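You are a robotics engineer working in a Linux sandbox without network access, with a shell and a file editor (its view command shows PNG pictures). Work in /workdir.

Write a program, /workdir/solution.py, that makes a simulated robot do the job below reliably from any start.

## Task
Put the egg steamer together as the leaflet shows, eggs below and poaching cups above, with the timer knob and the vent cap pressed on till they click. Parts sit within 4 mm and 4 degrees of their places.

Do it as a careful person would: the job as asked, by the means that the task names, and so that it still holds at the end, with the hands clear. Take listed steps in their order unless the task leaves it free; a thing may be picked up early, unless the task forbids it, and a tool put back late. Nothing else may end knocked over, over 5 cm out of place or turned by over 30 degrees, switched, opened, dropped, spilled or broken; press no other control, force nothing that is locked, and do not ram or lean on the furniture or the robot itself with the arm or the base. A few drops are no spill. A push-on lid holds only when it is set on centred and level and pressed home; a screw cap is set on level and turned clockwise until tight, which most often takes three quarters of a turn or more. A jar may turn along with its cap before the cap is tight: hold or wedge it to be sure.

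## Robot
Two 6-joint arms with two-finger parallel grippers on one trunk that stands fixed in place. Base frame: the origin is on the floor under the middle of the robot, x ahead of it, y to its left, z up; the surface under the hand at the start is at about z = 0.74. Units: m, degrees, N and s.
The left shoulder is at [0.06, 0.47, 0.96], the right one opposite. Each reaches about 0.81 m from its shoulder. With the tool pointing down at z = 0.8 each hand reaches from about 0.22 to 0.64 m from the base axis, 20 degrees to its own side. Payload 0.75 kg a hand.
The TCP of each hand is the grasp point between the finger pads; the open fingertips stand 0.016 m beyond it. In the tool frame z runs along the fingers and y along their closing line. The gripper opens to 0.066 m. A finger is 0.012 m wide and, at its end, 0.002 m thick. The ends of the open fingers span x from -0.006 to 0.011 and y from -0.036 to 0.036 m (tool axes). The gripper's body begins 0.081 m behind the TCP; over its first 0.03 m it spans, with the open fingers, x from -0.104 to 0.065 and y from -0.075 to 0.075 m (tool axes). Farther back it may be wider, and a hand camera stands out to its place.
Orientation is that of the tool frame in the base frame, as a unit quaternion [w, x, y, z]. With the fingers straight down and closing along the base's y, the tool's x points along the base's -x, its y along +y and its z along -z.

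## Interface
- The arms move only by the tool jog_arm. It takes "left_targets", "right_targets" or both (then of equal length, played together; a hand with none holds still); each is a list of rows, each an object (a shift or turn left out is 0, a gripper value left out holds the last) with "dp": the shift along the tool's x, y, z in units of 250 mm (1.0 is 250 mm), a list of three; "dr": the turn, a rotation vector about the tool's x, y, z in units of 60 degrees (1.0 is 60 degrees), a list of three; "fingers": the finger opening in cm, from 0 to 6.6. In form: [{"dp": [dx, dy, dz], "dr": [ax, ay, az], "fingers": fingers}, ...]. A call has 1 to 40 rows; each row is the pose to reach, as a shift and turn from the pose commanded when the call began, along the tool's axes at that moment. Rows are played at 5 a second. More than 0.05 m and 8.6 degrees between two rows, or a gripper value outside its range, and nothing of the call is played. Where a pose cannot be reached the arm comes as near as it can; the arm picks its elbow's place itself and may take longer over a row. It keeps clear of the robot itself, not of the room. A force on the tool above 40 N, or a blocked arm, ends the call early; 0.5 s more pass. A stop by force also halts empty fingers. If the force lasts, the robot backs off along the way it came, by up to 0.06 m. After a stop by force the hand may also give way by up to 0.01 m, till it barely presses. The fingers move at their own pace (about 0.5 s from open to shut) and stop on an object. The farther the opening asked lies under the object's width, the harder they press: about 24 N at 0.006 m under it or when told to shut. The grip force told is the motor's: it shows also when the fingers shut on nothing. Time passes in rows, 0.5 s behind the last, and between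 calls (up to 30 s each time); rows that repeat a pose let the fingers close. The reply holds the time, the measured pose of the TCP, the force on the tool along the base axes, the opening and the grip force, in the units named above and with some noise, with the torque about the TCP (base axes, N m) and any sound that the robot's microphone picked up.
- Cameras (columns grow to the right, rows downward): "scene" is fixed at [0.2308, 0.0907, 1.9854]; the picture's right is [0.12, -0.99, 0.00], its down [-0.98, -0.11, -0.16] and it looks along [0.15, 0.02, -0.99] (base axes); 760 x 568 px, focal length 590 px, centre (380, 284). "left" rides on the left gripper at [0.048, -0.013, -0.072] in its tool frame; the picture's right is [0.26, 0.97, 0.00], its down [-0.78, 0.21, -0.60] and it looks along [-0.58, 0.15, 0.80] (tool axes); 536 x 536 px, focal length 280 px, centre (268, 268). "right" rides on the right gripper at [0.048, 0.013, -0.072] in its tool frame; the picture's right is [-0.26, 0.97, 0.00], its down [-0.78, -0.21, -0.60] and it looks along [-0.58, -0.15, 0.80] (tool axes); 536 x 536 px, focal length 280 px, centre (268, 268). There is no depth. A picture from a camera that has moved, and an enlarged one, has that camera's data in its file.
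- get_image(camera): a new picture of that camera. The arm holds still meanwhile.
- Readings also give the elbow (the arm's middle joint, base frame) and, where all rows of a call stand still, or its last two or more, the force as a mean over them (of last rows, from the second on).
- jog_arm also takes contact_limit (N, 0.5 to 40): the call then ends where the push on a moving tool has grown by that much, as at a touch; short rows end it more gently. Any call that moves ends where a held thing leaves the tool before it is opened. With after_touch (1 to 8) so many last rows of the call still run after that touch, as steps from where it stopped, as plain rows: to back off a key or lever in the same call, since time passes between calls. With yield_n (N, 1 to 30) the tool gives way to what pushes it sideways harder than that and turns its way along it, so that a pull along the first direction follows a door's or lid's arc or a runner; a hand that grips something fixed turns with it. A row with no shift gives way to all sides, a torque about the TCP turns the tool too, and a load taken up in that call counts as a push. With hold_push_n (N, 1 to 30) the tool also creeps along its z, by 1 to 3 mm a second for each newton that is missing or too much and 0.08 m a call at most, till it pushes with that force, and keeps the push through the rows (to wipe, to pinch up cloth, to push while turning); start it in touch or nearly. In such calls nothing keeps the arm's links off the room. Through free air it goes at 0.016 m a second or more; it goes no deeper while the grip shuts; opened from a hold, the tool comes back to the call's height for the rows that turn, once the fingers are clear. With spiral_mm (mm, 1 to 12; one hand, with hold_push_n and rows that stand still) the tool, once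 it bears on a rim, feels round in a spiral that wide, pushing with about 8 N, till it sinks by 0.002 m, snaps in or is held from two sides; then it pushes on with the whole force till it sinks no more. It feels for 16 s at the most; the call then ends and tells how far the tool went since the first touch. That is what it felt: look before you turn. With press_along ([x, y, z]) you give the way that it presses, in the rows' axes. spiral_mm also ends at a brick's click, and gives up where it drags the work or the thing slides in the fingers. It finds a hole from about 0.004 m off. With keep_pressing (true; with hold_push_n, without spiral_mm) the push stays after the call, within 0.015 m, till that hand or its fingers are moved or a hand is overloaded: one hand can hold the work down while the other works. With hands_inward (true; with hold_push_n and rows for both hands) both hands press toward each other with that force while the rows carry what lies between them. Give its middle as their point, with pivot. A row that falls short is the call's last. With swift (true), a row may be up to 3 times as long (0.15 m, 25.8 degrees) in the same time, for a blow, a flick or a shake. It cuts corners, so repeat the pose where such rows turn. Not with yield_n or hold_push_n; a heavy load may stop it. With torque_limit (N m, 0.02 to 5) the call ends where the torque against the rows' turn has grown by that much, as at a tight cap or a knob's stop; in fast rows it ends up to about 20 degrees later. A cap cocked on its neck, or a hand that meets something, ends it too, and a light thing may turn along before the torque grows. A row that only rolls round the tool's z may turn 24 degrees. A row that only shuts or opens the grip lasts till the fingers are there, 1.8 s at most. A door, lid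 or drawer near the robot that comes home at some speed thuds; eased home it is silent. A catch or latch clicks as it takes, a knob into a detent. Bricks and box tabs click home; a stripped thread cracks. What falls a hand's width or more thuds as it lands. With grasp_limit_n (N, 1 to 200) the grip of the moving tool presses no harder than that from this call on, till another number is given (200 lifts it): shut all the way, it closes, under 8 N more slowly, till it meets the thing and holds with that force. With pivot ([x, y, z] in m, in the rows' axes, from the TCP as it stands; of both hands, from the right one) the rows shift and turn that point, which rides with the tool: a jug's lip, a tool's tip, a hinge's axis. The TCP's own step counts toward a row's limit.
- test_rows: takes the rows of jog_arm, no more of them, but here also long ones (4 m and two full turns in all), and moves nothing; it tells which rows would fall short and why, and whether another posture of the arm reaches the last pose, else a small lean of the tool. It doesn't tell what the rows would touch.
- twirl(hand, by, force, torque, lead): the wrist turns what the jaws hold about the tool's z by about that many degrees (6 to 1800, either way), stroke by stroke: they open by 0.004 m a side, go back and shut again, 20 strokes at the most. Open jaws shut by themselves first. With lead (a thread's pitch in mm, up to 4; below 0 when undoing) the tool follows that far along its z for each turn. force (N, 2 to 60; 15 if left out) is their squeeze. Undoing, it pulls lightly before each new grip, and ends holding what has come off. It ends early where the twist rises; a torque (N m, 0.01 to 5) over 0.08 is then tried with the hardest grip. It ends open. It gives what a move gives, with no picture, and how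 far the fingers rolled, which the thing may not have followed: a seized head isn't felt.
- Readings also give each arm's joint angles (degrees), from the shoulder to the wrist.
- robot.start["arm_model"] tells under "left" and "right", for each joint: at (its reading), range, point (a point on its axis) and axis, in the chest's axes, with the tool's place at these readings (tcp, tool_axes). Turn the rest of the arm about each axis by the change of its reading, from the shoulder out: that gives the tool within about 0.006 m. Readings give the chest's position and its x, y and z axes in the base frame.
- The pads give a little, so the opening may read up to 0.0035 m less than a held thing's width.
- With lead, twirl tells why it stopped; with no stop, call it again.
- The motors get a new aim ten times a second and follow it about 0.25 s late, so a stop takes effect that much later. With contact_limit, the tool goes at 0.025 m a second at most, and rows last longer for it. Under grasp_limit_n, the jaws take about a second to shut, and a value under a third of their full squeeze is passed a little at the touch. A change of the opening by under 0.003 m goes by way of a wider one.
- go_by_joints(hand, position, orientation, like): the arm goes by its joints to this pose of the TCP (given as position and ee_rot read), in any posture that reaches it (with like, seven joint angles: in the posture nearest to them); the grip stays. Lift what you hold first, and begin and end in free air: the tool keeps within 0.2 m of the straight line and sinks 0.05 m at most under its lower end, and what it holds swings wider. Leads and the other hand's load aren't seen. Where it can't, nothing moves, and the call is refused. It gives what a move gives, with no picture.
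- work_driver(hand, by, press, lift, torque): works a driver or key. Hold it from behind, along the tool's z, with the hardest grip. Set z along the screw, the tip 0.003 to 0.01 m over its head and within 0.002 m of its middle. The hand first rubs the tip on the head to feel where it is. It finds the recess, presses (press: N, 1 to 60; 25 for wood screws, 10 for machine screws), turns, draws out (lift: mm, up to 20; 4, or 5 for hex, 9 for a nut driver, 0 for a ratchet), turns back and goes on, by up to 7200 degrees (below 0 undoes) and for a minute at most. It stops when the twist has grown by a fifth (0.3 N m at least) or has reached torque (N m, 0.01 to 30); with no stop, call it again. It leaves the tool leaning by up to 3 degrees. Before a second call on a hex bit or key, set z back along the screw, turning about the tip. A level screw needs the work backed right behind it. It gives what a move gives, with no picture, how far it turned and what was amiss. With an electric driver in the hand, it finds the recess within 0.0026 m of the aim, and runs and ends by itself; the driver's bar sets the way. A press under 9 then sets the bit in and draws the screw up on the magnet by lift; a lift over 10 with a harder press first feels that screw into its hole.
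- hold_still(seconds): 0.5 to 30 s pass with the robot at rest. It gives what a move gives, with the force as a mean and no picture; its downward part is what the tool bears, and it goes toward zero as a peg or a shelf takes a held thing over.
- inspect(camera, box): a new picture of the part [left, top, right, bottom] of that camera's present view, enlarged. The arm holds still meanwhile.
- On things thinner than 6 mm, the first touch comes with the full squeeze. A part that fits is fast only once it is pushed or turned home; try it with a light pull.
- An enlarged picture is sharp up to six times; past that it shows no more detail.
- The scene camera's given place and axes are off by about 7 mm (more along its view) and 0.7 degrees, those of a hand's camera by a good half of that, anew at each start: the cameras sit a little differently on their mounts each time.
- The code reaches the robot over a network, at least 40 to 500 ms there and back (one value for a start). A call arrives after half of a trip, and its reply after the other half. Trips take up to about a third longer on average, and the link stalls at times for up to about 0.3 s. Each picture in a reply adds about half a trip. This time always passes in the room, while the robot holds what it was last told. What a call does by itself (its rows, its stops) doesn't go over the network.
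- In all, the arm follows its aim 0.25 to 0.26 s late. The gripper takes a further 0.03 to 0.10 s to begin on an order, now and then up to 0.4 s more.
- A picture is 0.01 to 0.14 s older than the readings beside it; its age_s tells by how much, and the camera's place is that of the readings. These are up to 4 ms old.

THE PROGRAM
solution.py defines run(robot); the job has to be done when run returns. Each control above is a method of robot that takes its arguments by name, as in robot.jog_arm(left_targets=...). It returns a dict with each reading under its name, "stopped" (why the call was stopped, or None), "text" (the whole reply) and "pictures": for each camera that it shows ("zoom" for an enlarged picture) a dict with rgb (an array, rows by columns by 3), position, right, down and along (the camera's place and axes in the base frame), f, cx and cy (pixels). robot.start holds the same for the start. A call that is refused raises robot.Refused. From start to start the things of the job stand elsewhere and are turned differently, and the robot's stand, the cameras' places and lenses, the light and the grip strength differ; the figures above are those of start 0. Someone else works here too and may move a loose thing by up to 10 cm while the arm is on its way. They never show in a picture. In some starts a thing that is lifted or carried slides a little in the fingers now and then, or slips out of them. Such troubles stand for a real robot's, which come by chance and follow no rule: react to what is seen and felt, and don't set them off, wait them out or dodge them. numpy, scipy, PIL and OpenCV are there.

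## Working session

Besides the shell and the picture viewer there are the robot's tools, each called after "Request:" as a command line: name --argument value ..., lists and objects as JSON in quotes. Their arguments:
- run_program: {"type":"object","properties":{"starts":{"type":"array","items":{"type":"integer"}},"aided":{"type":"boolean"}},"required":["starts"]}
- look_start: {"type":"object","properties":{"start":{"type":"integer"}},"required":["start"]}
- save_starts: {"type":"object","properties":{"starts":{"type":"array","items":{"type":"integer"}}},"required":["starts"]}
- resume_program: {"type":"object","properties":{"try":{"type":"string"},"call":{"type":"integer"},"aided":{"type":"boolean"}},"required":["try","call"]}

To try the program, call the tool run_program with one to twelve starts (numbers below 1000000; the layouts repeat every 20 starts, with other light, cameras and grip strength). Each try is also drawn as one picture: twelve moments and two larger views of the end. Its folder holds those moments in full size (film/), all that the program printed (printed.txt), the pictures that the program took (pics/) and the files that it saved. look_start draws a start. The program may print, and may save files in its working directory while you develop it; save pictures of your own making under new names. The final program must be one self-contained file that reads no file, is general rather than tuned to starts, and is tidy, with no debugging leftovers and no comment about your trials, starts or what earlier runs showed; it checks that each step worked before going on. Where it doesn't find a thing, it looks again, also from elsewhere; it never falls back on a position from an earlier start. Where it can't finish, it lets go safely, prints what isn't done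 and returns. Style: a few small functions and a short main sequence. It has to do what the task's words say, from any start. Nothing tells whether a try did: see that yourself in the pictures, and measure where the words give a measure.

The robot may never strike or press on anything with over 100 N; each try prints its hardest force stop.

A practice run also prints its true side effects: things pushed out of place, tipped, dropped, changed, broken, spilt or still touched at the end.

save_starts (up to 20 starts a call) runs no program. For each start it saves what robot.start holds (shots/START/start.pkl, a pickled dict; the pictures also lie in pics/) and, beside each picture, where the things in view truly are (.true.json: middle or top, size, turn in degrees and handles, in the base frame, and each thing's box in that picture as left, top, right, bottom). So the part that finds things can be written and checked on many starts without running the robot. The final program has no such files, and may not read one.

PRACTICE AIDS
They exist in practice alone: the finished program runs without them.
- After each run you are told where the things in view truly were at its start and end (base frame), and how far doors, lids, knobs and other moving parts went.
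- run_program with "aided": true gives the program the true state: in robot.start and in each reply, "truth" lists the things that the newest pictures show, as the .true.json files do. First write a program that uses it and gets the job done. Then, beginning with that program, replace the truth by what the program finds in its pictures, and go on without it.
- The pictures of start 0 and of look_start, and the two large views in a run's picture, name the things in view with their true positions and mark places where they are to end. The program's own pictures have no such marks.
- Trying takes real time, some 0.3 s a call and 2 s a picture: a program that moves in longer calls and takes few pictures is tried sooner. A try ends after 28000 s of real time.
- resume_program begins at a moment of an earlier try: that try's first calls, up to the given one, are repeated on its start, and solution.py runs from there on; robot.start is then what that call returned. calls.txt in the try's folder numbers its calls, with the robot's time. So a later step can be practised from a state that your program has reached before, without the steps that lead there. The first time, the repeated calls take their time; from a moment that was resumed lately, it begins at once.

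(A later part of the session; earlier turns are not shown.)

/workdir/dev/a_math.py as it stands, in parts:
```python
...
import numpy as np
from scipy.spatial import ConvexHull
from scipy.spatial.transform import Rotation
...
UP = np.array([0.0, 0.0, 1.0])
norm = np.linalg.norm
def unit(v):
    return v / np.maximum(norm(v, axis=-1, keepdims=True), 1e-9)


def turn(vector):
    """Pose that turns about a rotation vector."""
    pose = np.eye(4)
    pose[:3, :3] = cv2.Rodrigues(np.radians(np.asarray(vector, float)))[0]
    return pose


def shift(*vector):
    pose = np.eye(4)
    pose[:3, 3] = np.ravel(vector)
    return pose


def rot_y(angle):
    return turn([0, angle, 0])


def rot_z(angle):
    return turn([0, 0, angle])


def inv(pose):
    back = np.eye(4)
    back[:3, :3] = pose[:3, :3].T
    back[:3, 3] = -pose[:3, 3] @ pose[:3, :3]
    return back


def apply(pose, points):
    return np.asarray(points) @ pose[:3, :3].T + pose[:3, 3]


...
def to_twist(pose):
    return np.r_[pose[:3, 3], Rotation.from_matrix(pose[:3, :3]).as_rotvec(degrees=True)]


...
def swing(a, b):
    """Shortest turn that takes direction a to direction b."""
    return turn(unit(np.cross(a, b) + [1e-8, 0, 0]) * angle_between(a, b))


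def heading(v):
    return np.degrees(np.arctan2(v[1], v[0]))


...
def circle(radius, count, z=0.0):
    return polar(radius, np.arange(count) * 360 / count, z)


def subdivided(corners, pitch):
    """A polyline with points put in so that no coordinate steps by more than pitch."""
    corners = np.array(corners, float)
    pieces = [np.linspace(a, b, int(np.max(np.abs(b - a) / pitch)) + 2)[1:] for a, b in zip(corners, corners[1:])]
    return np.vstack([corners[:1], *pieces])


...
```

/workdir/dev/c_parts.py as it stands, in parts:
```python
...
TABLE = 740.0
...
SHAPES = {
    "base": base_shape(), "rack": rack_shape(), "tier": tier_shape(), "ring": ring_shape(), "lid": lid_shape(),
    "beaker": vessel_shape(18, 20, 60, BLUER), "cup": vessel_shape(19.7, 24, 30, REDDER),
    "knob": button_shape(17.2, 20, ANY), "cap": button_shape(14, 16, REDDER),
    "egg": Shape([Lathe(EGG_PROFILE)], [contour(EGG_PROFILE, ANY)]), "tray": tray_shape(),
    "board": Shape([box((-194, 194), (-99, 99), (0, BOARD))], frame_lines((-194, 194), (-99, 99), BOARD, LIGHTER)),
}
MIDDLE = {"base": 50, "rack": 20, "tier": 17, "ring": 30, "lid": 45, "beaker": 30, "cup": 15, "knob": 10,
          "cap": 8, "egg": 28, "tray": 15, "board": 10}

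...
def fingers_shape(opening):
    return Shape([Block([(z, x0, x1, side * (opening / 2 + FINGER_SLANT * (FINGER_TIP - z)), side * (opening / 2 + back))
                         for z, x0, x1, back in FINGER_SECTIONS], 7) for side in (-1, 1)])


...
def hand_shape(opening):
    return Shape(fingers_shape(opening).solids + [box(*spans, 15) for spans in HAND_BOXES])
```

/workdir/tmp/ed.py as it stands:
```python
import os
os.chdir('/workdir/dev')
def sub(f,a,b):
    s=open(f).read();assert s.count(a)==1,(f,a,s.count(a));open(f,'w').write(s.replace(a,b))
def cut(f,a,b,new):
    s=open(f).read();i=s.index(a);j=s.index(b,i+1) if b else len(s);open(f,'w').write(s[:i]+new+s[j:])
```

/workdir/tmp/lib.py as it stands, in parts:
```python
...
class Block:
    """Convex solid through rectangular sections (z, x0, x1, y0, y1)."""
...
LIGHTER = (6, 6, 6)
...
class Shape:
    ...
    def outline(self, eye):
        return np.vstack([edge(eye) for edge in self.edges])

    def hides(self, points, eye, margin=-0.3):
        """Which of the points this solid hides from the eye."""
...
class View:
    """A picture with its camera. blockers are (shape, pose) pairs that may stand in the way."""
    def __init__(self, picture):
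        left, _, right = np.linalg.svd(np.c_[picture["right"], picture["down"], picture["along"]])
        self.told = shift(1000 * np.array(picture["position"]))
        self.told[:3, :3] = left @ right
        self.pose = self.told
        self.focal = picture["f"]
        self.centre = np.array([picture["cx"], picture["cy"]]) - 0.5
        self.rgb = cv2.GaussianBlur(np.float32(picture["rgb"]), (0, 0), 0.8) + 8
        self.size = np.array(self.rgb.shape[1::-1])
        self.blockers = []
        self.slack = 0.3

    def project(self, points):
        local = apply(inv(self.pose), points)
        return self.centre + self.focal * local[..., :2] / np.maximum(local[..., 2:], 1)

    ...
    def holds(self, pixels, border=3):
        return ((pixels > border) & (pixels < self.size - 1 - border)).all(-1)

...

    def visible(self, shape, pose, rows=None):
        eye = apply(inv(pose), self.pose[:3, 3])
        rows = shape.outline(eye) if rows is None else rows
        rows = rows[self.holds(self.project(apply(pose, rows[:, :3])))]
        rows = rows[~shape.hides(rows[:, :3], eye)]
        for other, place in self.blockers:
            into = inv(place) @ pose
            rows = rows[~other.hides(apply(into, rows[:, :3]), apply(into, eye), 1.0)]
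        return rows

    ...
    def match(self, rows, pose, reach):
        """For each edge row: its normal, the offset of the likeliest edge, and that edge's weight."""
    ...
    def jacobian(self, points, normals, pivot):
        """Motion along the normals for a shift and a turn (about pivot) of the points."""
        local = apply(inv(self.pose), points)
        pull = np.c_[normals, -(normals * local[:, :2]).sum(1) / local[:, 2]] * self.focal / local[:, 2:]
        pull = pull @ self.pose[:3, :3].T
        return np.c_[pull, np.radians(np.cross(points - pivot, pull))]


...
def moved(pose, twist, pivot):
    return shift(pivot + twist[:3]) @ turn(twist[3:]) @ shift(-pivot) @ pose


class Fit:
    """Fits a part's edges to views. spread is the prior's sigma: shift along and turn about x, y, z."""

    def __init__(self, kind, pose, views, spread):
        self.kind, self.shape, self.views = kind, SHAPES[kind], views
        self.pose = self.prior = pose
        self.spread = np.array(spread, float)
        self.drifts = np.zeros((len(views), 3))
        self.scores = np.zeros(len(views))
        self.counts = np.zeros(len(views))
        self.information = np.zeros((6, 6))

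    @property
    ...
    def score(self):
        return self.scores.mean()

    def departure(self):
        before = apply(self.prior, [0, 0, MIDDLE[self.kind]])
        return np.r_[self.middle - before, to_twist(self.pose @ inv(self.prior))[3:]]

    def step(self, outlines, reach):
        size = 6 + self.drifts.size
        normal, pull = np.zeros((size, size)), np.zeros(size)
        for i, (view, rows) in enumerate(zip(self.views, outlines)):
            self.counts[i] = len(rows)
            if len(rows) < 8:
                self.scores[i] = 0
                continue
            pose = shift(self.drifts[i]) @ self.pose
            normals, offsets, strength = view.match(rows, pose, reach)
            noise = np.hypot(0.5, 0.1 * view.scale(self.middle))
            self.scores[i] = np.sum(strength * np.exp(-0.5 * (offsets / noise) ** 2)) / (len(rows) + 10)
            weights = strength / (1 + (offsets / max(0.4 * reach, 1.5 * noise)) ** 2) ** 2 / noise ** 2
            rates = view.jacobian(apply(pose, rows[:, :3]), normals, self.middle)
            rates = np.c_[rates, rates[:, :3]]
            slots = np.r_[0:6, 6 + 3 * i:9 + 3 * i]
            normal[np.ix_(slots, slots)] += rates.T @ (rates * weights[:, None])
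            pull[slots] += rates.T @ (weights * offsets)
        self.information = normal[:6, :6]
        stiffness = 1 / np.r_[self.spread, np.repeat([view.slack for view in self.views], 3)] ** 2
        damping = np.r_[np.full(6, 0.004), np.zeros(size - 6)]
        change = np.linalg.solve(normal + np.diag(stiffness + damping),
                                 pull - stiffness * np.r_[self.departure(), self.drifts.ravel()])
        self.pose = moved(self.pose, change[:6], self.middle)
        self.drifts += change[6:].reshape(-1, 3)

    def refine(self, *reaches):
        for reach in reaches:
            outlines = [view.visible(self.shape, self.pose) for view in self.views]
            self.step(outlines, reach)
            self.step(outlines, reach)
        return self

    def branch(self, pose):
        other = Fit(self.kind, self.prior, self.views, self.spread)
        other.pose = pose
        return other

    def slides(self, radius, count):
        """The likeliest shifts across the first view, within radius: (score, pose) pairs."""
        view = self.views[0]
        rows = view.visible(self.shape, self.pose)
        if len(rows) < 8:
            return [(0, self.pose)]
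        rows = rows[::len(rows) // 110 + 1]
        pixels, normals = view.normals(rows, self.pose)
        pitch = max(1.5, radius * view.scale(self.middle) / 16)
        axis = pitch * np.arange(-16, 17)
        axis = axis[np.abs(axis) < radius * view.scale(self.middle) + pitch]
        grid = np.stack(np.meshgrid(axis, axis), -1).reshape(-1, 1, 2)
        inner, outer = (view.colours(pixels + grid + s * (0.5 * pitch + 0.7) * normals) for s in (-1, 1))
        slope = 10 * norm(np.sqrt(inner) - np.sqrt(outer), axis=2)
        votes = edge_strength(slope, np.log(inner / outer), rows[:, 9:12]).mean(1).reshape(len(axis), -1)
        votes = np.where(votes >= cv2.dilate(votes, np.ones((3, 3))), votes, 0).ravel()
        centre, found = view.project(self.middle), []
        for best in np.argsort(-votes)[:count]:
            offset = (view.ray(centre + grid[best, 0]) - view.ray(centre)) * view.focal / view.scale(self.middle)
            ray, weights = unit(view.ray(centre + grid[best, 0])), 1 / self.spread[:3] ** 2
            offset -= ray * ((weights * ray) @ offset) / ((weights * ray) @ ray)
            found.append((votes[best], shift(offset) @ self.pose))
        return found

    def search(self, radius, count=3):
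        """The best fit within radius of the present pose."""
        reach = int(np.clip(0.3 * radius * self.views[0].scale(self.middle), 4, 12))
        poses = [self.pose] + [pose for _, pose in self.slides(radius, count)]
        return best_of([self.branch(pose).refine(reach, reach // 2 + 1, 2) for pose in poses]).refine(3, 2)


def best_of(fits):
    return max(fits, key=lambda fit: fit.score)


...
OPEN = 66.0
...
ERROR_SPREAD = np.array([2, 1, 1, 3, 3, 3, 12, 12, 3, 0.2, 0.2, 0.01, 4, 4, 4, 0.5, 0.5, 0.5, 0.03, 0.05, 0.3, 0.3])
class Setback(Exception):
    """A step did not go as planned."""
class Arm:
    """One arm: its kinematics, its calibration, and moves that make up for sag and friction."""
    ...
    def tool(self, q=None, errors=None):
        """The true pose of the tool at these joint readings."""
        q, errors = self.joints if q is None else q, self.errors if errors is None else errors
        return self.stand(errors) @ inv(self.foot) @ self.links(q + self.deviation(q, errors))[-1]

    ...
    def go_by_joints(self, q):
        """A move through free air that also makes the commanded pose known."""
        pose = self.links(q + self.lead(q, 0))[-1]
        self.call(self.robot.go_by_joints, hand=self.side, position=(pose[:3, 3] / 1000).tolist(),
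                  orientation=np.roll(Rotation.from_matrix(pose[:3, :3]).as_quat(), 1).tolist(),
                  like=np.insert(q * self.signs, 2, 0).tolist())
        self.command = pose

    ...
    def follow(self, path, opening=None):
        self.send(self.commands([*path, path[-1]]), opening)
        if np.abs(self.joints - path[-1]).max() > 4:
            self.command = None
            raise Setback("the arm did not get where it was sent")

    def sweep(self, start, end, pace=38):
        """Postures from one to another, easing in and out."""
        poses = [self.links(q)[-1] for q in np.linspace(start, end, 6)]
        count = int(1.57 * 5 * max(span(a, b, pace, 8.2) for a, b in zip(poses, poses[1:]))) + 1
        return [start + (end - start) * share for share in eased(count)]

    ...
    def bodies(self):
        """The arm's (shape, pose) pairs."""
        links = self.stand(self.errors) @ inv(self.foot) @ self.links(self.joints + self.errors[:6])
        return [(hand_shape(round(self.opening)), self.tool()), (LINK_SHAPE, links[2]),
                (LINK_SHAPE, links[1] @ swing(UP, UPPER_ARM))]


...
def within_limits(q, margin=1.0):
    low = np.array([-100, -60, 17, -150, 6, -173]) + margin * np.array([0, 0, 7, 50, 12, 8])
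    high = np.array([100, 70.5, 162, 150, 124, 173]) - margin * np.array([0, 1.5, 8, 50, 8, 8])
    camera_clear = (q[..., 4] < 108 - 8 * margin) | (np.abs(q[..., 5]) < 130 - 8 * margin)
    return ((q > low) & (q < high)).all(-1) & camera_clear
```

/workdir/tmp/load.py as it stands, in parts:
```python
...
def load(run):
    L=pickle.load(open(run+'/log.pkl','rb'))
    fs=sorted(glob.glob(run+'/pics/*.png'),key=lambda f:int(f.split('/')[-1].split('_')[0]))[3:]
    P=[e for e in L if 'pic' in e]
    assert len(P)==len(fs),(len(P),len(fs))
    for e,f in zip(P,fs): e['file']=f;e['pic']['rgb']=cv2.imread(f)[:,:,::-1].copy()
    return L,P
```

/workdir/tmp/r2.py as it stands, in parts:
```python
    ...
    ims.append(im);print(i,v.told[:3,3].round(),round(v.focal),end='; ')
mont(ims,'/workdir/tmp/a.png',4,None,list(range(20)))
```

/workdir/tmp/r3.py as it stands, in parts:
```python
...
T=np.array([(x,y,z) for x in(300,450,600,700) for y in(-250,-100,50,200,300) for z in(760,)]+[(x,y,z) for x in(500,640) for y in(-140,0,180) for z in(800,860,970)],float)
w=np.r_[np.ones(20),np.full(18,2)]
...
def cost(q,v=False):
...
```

```bash
cd /workdir && sed -i '/^for k in range(3)/,$d' tmp/r3.py && cat >> tmp/r3.py <<'EOF'
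for q in([37,15,93,-56,108,0],[40,5,102,-55,110,0],[42,0,105,-54,112,-5],[38,10,98,-56,112,0]): cost(np.array(q,float),True)
EOF
python3 tmp/r3.py
python3 - <<'EOF'
import sys;sys.path.insert(0,'/workdir/tmp')
from ed import *
f='d_vision.py'
sub(f,'''        self.slack = 0.3
''','''        self.slack = np.eye(3) * 1e-4  # covariance of the camera's place
''')
sub(f,'''        self.information = np.zeros((6, 6))
''','''        self.drift_weights = np.zeros((len(views), 3, 3))
''')
cut(f,'    def step(self','    def refine(','''    def step(self, outlines, reach):
        """One Gauss-Newton step for the pose and for each view's drift."""
        sights = [0.004 * (self.middle - view.pose[:3, 3]) * (len(self.views) > 1) for view in self.views]
        normal = block_diag(np.diag(1 / self.spread ** 2),
                            *[np.linalg.inv(view.slack + np.outer(s, s)) for view, s in zip(self.views, sights)])
        pull = -normal @ np.r_[self.departure(), self.drifts.ravel()]
        for i, (view, rows) in enumerate(zip(self.views, outlines)):
            slots = np.r_[0:6, 6 + 3 * i:9 + 3 * i]
            self.counts[i], self.scores[i] = len(rows), 0
            if len(rows) >= 8:
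                pose = shift(self.drifts[i]) @ self.pose
                normals, offsets, strength = view.match(rows, pose, reach)
                noise = np.hypot(0.5, 0.1 * view.scale(self.middle))
                self.scores[i] = np.sum(strength * np.exp(-0.5 * (offsets / noise) ** 2)) / (len(rows) + 10)
                weights = strength / (1 + (offsets / max(0.4 * reach, 1.5 * noise)) ** 2) ** 2 / noise ** 2
                rates = view.jacobian(apply(pose, rows[:, :3]), normals, self.middle)
                rates = np.c_[rates, rates[:, :3]]
                normal[np.ix_(slots, slots)] += rates.T @ (rates * weights[:, None])
                pull[slots] += rates.T @ (weights * offsets)
            self.drift_weights[i] = normal[np.ix_(slots[6:], slots[6:])]
        normal[:6, :6] += 0.004 * np.eye(6)
        change = np.linalg.solve(normal, pull)
        self.pose = moved(self.pose, change[:6], self.middle)
        self.drifts += change[6:].reshape(-1, 3)

''')
sub(f,'''            outlines = [view.visible(self.shape, self.pose) for view in self.views]
''','''            outlines = [view.visible(self.shape, self.pose, self.drifts[i]) for i, view in enumerate(self.views)]
''') if 0 else None
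sub(f,'''        return self.scores.mean()
''','''        return np.average(self.scores, weights=self.counts + 1e-6)
''')
sub(f,'''    def visible(self, shape, pose, rows=None):
        eye = apply(inv(pose), self.pose[:3, 3])
        rows = shape.outline(eye) if rows is None else rows
''','''    def visible(self, shape, pose, others=()):
        """The edge rows of a shape that neither it nor the blockers nor these other things hide."""
        eye = apply(inv(pose), self.pose[:3, 3])
        rows = shape.outline(eye)
''')
sub(f,'''        for other, place in self.blockers:
            into = inv(place) @ pose
            rows = rows[~other.hides(apply(into, rows[:, :3]), apply(into, eye), 1.0)]
''','''        for other, place in self.blockers + [(thing.shape, thing.pose) for thing in others]:
            into = inv(place) @ pose
            start, end = apply(into, [shape.centre, eye]) - other.centre
            share = np.clip(start @ (start - end) / norm(start - end) ** 2, 0, 1)
            if not other.clear and norm(start + share * (end - start)) < shape.radius + other.radius:
                rows = rows[~other.hides(apply(into, rows[:, :3]), apply(into, eye), 1.0)]
''')
sub(f,'''    def __init__(self, kind, pose, views, spread):
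        self.kind, self.shape, self.views = kind, SHAPES[kind], views
''','''    def __init__(self, kind, pose, views, spread, others=()):
        self.kind, self.shape, self.views, self.others = kind, SHAPES[kind], views, others
''')
sub(f,'view.visible(self.shape, self.pose) for view','view.visible(self.shape, self.pose, self.others) for view')
sub(f,'rows = view.visible(self.shape, self.pose)\n','rows = view.visible(self.shape, self.pose, self.others)\n')
sub(f,'self.views, self.spread)\n','self.views, self.spread, self.others)\n')
sub('a_math.py','from scipy.spatial import ConvexHull','from scipy.linalg import block_diag\nfrom scipy.optimize import least_squares\nfrom scipy.spatial import ConvexHull')
open('f_room.py','w').write('''# ---------------------------------------------------------------- things, gaps and routes

PARK = np.array([38.0, 10, 98, -56, 112, 0])


class Thing:
    def __init__(self, kind, pose):
        self.kind, self.shape, self.pose = kind, SHAPES[kind], pose
        self.seat = None
        self.score = 0

    @property
    def middle(self):
        return apply(self.pose, [0, 0, MIDDLE[self.kind]])

    @property
    def skin(self):
        return apply(self.pose, self.shape.skin)


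def without(things, *left_out):
    return [thing for thing in things if thing not in left_out]


def gaps(poses, points, things, far=20.0):
    """For each pose, the gaps from points that ride on it to each thing and, last, to the table."""
    poses = np.asarray(poses)
    cloud = points @ poses[:, :3, :3].swapaxes(1, 2) + poses[:, None, :3, 3]
    found = np.full((len(poses), len(things) + 1), far)
    found[:, -1] = np.minimum(cloud[..., 2].min(1) - TABLE, far)
    owners, cloud = np.repeat(np.arange(len(poses)), len(points)), cloud.reshape(-1, 3)
    x, y, z = cloud.T.copy()
    for k, thing in enumerate(things):
        skin = thing.skin
        low, high = skin.min(0) - far, skin.max(0) + far
        near = np.flatnonzero((z < high[2]) & (x > low[0]) & (x < high[0]) & (y > low[1]) & (y < high[1]))
        if len(near):
            np.minimum.at(found[:, k], owners[near], thing.shape.distance(apply(inv(thing.pose), cloud[near])))
    return found


def raised(arm, q, height):
    """The posture with the tool lifted to at least this height, drawn in where the arm is too short."""
    pose = arm.tool(q)
    if height <= pose[2, 3]:
        return q
    pose = shift(0, 0, height - pose[2, 3]) @ pose
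    inward = unit((arm.foot - pose)[:3, 3] * [1, 1, 0])
    choices = arm.postures(np.array([shift(inward * step) @ pose for step in range(0, 150, 3)]))
    return choices[np.argmax(choices[:, 2] > min(q[2], 30))]


def travel(arm, goal, things, opening=None):
    """Takes the hand and its load to a posture, no higher than it takes to clear everything."""
    points = hand_shape(round(arm.opening)).skin
    if arm.load:
        points = np.vstack([points, apply(arm.grasp, arm.load.shape.skin)])
    obstacles, routes = without(things, arm.load), []
    for height in TABLE + np.arange(60, 400, 30):
        corners = [arm.joints, raised(arm, arm.joints, height), raised(arm, goal, height), goal]
        if not within_limits(np.array(corners[1:]), -0.1).all():
            continue
        up, across, down = (gaps([arm.tool(q) for q in subdivided(leg, [2, 2, 3, 6, 6, 10])], points, obstacles).min(1)
                            for leg in zip(corners, corners[1:]))
        routes.append((min(up.min() - min(up[0], 12) + 1.5, across.min() - 18, down.min() - min(down[-1], 12) + 1.5), corners))
        if routes[-1][0] > 0:
            break
    spare, corners = max(routes, key=lambda route: route[0], default=(-99, None))
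    if spare < -9:
        raise Setback("there is no free way")
    path = [q for a, b in zip(corners, corners[1:]) if np.abs(a - b).max() > 0.5
            for q in arm.sweep(a, b, 30 if arm.load else 42)]
    arm.follow(path or [goal], opening)


def park(arm, things):
    posture = PARK * -arm.signs * [1, -1, -1, 1, -1, 1]
    if np.abs(arm.joints - posture).max() > 3:
        travel(arm, posture, things)


''')
open('g_sight.py','w').write('''# ---------------------------------------------------------------- the cameras

class Eyes:
    """Takes pictures and gives them the calibrated places of their cameras."""

    def __init__(self, robot, arms):
        self.robot, self.arms = robot, {arm.side: arm for arm in arms}
        self.whole = {name: View(picture) for name, picture in robot.start["pictures"].items()}
        self.scene = self.whole["scene"].told

    def place(self, camera):
        return self.scene if camera == "scene" else self.arms[camera].tool() @ self.arms[camera].lens()

    def view(self, camera, points=None):
        """A new picture, enlarged to these points; None if they are out of sight."""
        whole, frame = self.whole[camera], None
        whole.pose = self.place(camera)
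        if points is not None:
            pixels = whole.project(points)
            if whole.holds(pixels).mean() < 0.25:
                return None
            low, high = np.maximum(pixels.min(0), 0), np.minimum(pixels.max(0), whole.size)
            size = np.clip(high - low, whole.size.max() / 6, whole.size)
            corner = np.clip((low + high - size) / 2, 0, whole.size - size)
            frame = np.r_[corner, corner + size].round().astype(int).tolist() if (size < 0.85 * whole.size).any() else None
        reply = self.robot.inspect(camera=camera, box=frame) if frame else self.robot.get_image(camera=camera)
        view = View(reply["pictures"]["zoom" if frame else camera])
        view.pose = whole.pose
        for side, arm in self.arms.items():
            view.blockers += [(fingers_shape(round(arm.opening)), arm.tool())] if side == camera else arm.bodies()
        return view


def ball(centre, radius):
    return centre + np.vstack([circle(radius * np.cos(a), 8, radius * np.sin(a)) for a in (-1, 0, 1)])


def base_misfits(arm, errors, sightings, base):
    """How far the base, as seen from each posture, lies from where it stands, in sigmas."""
    lens, misfits = arm.lens(errors), []
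    centre = shift(35, 0, 50)
    for q, seen in sightings:
        expected = inv(arm.tool(q, errors) @ lens) @ base.pose @ centre
        sight = (seen @ centre)[:3, 3]
        miss = (sight - expected[:3, 3]) @ swing(UP, sight)[:3, :3]
        misfits += [miss / np.hypot(0.25, norm(sight) * np.array([0.0008, 0.0008, 0.002])),
                    to_twist(inv(expected) @ seen)[3:] / 0.12]
    return np.concatenate(misfits)


def slopes(function, x):
    value = function(x)
    return value, np.array([(function(x + 0.01 * step) - value) / 0.01 for step in np.eye(len(x))]).T


def solve_errors(arm, sightings, base):
    """Robust least squares for the arm's errors; returns each sighting's worst misfit."""
    for _ in range(3):
        misfits, rates = slopes(lambda errors: base_misfits(arm, errors, sightings, base), arm.errors)
        weights = np.ones(len(misfits))
        for _ in range(5):
            step = np.linalg.solve(rates.T @ (rates * weights[:, None]) + np.diag(ERROR_SPREAD ** -2.0),
                                   -rates.T @ (weights * misfits) - arm.errors / ERROR_SPREAD ** 2)
            worst = np.abs(misfits + rates @ step).reshape(-1, 6).max(1)
            weights = np.repeat(1 / (1 + (worst / 3) ** 4), 6)
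        arm.errors = arm.errors + step
        if np.abs(step).max() < 1:
            break
    return worst


def viewpoints(arm, base, things, count):
    """Postures as unlike as can be from which the hand's camera sees the base, in a short tour."""
    random, postures = np.random.default_rng(0), []
    marks = apply(base.pose, np.vstack([circle(91, 10, 65), [(162, 62, 34), (162, -62, 34)]]))
    ahead = heading(base.middle - arm.foot[:3, 3])
    while len(postures) < 12 * count:
        around, steep, distance, nod, aside, roll = random.uniform([-80, 10, 170, -24, -15, -150], [80, 55, 420, -8, 15, 150])
        camera = (shift(marks.mean(0)) @ rot_z(ahead + around) @ rot_y(180 - steep) @ shift(0, 0, -distance)
                  @ rot_z(90 + roll * random.uniform()) @ turn([nod, aside, 0]))
        pose = camera @ inv(arm.mount)
        q, local = arm.postures(pose), apply(inv(camera), marks)
        if not within_limits(q) or q[2] < 32 or (np.abs(local[:, :2]) > 0.85 * local[:, 2:]).any():
            continue
        hand = apply(pose, hand_shape(OPEN).skin)
        if hand[:, 2].min() > max(thing.skin[:, 2].max() for thing in things if thing.kind != "leaflet") + 40:
            if hand[:, 0].max() < base.middle[0] + 70:
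                postures.append(q)
    postures, scale = np.array(postures), np.array([12, 25, 35, 30, 25, 70])
    chosen = [np.argmin(norm((postures - postures.mean(0)) / scale, axis=1))]
    while len(chosen) < count:
        chosen.append(np.argmax(norm((postures[:, None] - postures[chosen]) / scale, axis=2).min(1)))
    tour = [chosen.pop(0)]
    while chosen:
        chosen.sort(key=lambda k: np.abs(postures[k] - postures[tour[-1]]).max())
        tour.append(chosen.pop(0))
    return postures[tour]


def sight_base(eyes, arm, base, things, doubt):
    """The base's pose as the hand's camera sees it, or None. doubt is the pointing error to allow for."""
    camera = eyes.place(arm.side)
    radius = doubt / 57 * (norm(base.middle - camera[:3, 3]) + 130)
    view = eyes.view(arm.side, np.vstack([base.skin[::5] + offset for offset in circle(radius + 8, 4)]))
    if view is None:
        return None
    others = without(things, base)
    fit = Fit("base", base.pose, [view], [radius] * 3 + [doubt] * 3, others)
    fits = []
    for _, pose in [(0, base.pose)] + fit.slides(radius, 5):
        ends = [each[:3, 3] - camera[:3, 3] for each in (base.pose, pose)]
        turned = moved(base.pose, to_twist(swing(*ends)), camera[:3, 3])
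        fits.append(fit.branch(turned).refine(*(14, 10)[:2 * (doubt > 2)], 7, 4, 2))
    fit = best_of(fits).search(6)
    return inv(camera) @ fit.pose if fit.score > 0.35 else None


def calibrate(eyes, arm, base, things):
    """Finds the arm's joint and camera errors by looking at the base from many postures."""
    sightings, misfits = [], []
    for q in [*viewpoints(arm, base, things, 11), None]:
        if q is None:
            park(arm, things)
        else:
            travel(arm, q, things)
        seen = sight_base(eyes, arm, base, things, (9, 7, 4, 2)[min(len(sightings), 3)])
        if seen is not None:
            sightings.append((arm.joints, seen))
            misfits = solve_errors(arm, sightings, base)
    if np.sum(np.less(misfits, 4)) < 8:
        raise Setback(f"the {arm.side} hand's camera does not see the base where it should")


''')
f='c_parts.py'
sub(f,'''BOARD, LIGHTER)),
}''','''BOARD, LIGHTER)),
    "leaflet": Shape([Block([(0, 0, 300, -700, 700), (400, 100, 300, -700, 700)], 700)], clear=True),
}''')
sub(f,'''"board": 10}''','''"board": 10, "leaflet": 0}''')
EOF
cat > dev/x7.py <<'EOF'
import pickle,time
np.set_printoptions(precision=2,suppress=True,linewidth=200)
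OUT=open('out.txt','w');LOG=[]
def say(*a): print(*a,file=OUT,flush=True)
KIND={'steamer base':'base','egg rack':'rack','brown egg':'egg','steam ring':'ring','poaching tier':'tier','poaching cup':'cup','domed lid':'lid','water beaker':'beaker','vent cap':'cap'}
def run(robot):
    arms=[Arm(robot,s) for s in('left','right')];arms[0].other,arms[1].other=arms[::-1]
    eyes=Eyes(robot,arms);ov=eyes.view;last={}
    class Spy:
        def inspect(s,**k): last['r']=robot.inspect(**k);return last['r']
        def get_image(s,**k): last['r']=robot.get_image(**k);return last['r']
    eyes.robot=Spy()
    def view(camera,points=None,tag=''):
        v=ov(camera,points)
        if v is not None:
            p,=last['r']['pictures'].values()
            LOG.append(dict(pic={k:x for k,x in p.items() if k!='rgb'},cam=camera,pose=v.pose,tag=tag,truth=last['r'].get('truth'),q=[a.joints for a in arms],errors=[a.errors for a in arms],opening=[a.opening for a in arms]))
        return v
    eyes.view=view
    guess=[Thing('lid',shift(x,y,750)) for x in(300,450,600) for y in range(-600,601,150)]
    for a in arms: a.go_by_joints(a.joints)
    for a in sorted(arms,key=lambda a:-a.tool()[1,3]*a.outward): park(a,guess)
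    say('parked',arms[0].reply['time'])
    view('scene',tag='whole');T=last['r']['truth']
    for y in(-400,0,400): view('scene',np.array([(x,y+dy,z) for x in(215,750) for dy in(-270,270) for z in(740,800)],float),'tile')
    t,=[t for t in T if 'base' in t['name']];base=Thing('base',shift(t['centre'][0]*1000,t['centre'][1]*1000,740)@rot_z(t['yaw'])@shift(-35.5,0,0));true=base.pose
    v=view('scene',ball(apply(base.pose,[35,0,40]),170),'base');f=Fit('base',base.pose,[v],[20,20,12,1,1,2]).search(35,5)
    eye=eyes.scene[:3,3];fix=moved(np.eye(4),to_twist(swing(f.pose[:3,2],UP)),eye);fix=shift(0,0,740-(fix@f.pose)[2,3])@fix
    eyes.scene=fix@eyes.scene;base.pose=fix@f.pose;G=base.pose@inv(true);say('base',f.score,f.departure(),to_twist(inv(true)@base.pose))
    things=[base,Thing('leaflet',shift(base.middle[0]+95,0,740))]+[Thing('lid',G@shift(t['centre'][0]*1000,t['centre'][1]*1000,750)) for t in T if 'lid' in t['name']]
    global solve_errors,sight_base
    os_,ob=solve_errors,sight_base
    def solve_errors(arm,s,b): t0=time.process_time();w=os_(arm,s,b);say('  ',w.round(1),round(time.process_time()-t0,1),arm.reply['time']);LOG[-1]['seen']=s[-1][1];return w
    for a in arms:
        try: calibrate(eyes,a,base,things)
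        except Setback as e: say('SETBACK',e)
        say(a.side,a.errors,a.reply['time'])
    for a in arms: view(a.side,tag='whole')
    view('scene',tag='whole2');T=last['r']['truth']
    for t in T:
        k=KIND.get(t['name'])
        if k and k!='base':
            for c in('scene','left','right'):
                if view(c,ball(apply(G,np.array(t['centre'])*1000),SHAPES[k].radius+25),'part') is not None: LOG[-1]['of']=t
    LOG.append(dict(gauge=G,base=base.pose,scene=eyes.scene,start={k:v for k,v in robot.start.items()}))
    pickle.dump(LOG,open('log.pkl','wb'))
EOF
cat dev/[a-g]_*.py dev/x7.py > solution.py; cat dev/[a-g]_*.py > tmp/lib.py
cat > tmp/r4.py <<'EOF'
import pickle,sys,time
from lib import *
np.set_printoptions(precision=0,suppress=True,linewidth=200)
class R: start=pickle.load(open('/workdir/shots/10/start.pkl','rb'))
for s in('left','right'):
  a=Arm(R,s);a.follow=lambda p,o=None:(print(len(p),end=' '),setattr(a,'joints',p[-1]))
  for B in(shift(640,150,740)@rot_z(-90),shift(513,27,740)@rot_z(-90)):
    base=Thing('base',B);things=[base,Thing('lid',shift(563,-330,750)),Thing('leaflet',shift(B[0,3]+95,0,740))];t=time.time();V=viewpoints(a,base,things,11);print(time.time()-t)
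    for q in V: travel(a,q,things)
    park(a,things);print(time.time()-t,a.joints)
print(V)
EOF
python3 tmp/r4.py
```

```text
952 484 {'base': 352, 'rack': 185, 'tier': 311, 'ring': 252, 'lid': 538, 'beaker': 256, 'cup': 175, 'knob': 82, 'cap': 67, 'egg': 210, 'tray': 84, 'board': 48}
[ 37.  15.  93. -56. 108.   0.] 4.0 0.003 0 tcp [ 418.  542. 1060.] cam [ 377.  589. 1122.] lean 66 [[300.0, -250.0, 760.0], [300.0, -100.0, 760.0], [500.0, -140.0, 970.0]]
[ 40.   5. 102. -55. 110.   0.] 3.0 0.005 0 tcp [ 370.  530. 1083.] cam [ 329.  575. 1146.] lean 65 [[300.0, -250.0, 760.0], [640.0, 180.0, 970.0]]
[ 42.   0. 105. -54. 112.  -5.] 2.0 0.006 0 tcp [ 345.  525. 1097.] cam [ 307.  569. 1162.] lean 65 [[640.0, 180.0, 970.0]]
[ 38.  10.  98. -56. 112.   0.] 2.0 0.005 0 tcp [ 386.  530. 1077.] cam [ 348.  580. 1138.] lean 68 [[640.0, 180.0, 970.0]]
0.15031027793884277
14 10 9 17 6 10 27 33 7 15 20 23 0.253143310546875 [ 38.  10.  98. -56. 112.   0.]
0.12815093994140625
23 7 12 18 18 42 17 17 15 10 25 37 0.2428910732269287 [ 38.  10.  98. -56. 112.   0.]
0.9432642459869385
13 14 8 9 8 7 27 74 9 5 23 71 1.0343132019042969 [-38.  10.  98.  56. 112.   0.]
0.13985276222229004
24 7 13 20 5 33 32 35 9 12 9 69 0.25928497314453125 [-38.  10.  98.  56. 112.   0.]
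[[  52.   19.   76.   -4.   67.   35.]
 [  78.   46.   38.  -37.   93.   58.]
 [  78.   15.   92.  -53.   77.   12.]
 [  45.   -6.  120.   10.   33.   27.]
 [  69.   -6.  117.  -42.   36.   81.]
 [  37.   16.   98.   37.   24.  151.]
 [  19.   13.  107.   61.   54.  -42.]
 [  41.   18.   91.   10.   27. -158.]
 [  48.   38.   35.  -16.   88. -163.]
 [  77.   35.   65.  -57.   76. -162.]
 [  63.    1.  118.  -91.   27. -125.]]
```

```bash
cd /workdir && sed -i 's/PARK = np.array(\[38.0, 10, 98, -56, 112, 0\])/PARK = np.array([38.0, 10, 98, -56, 109, 0])/; s/posture = PARK \* -arm.signs \* \[1, -1, -1, 1, -1, 1\]/posture = PARK * np.where([1, 0, 0, 1, 0, 1], arm.outward, 1)/' dev/f_room.py && cat dev/[a-g]_*.py dev/x7.py > solution.py
```

```text
(no output)
```

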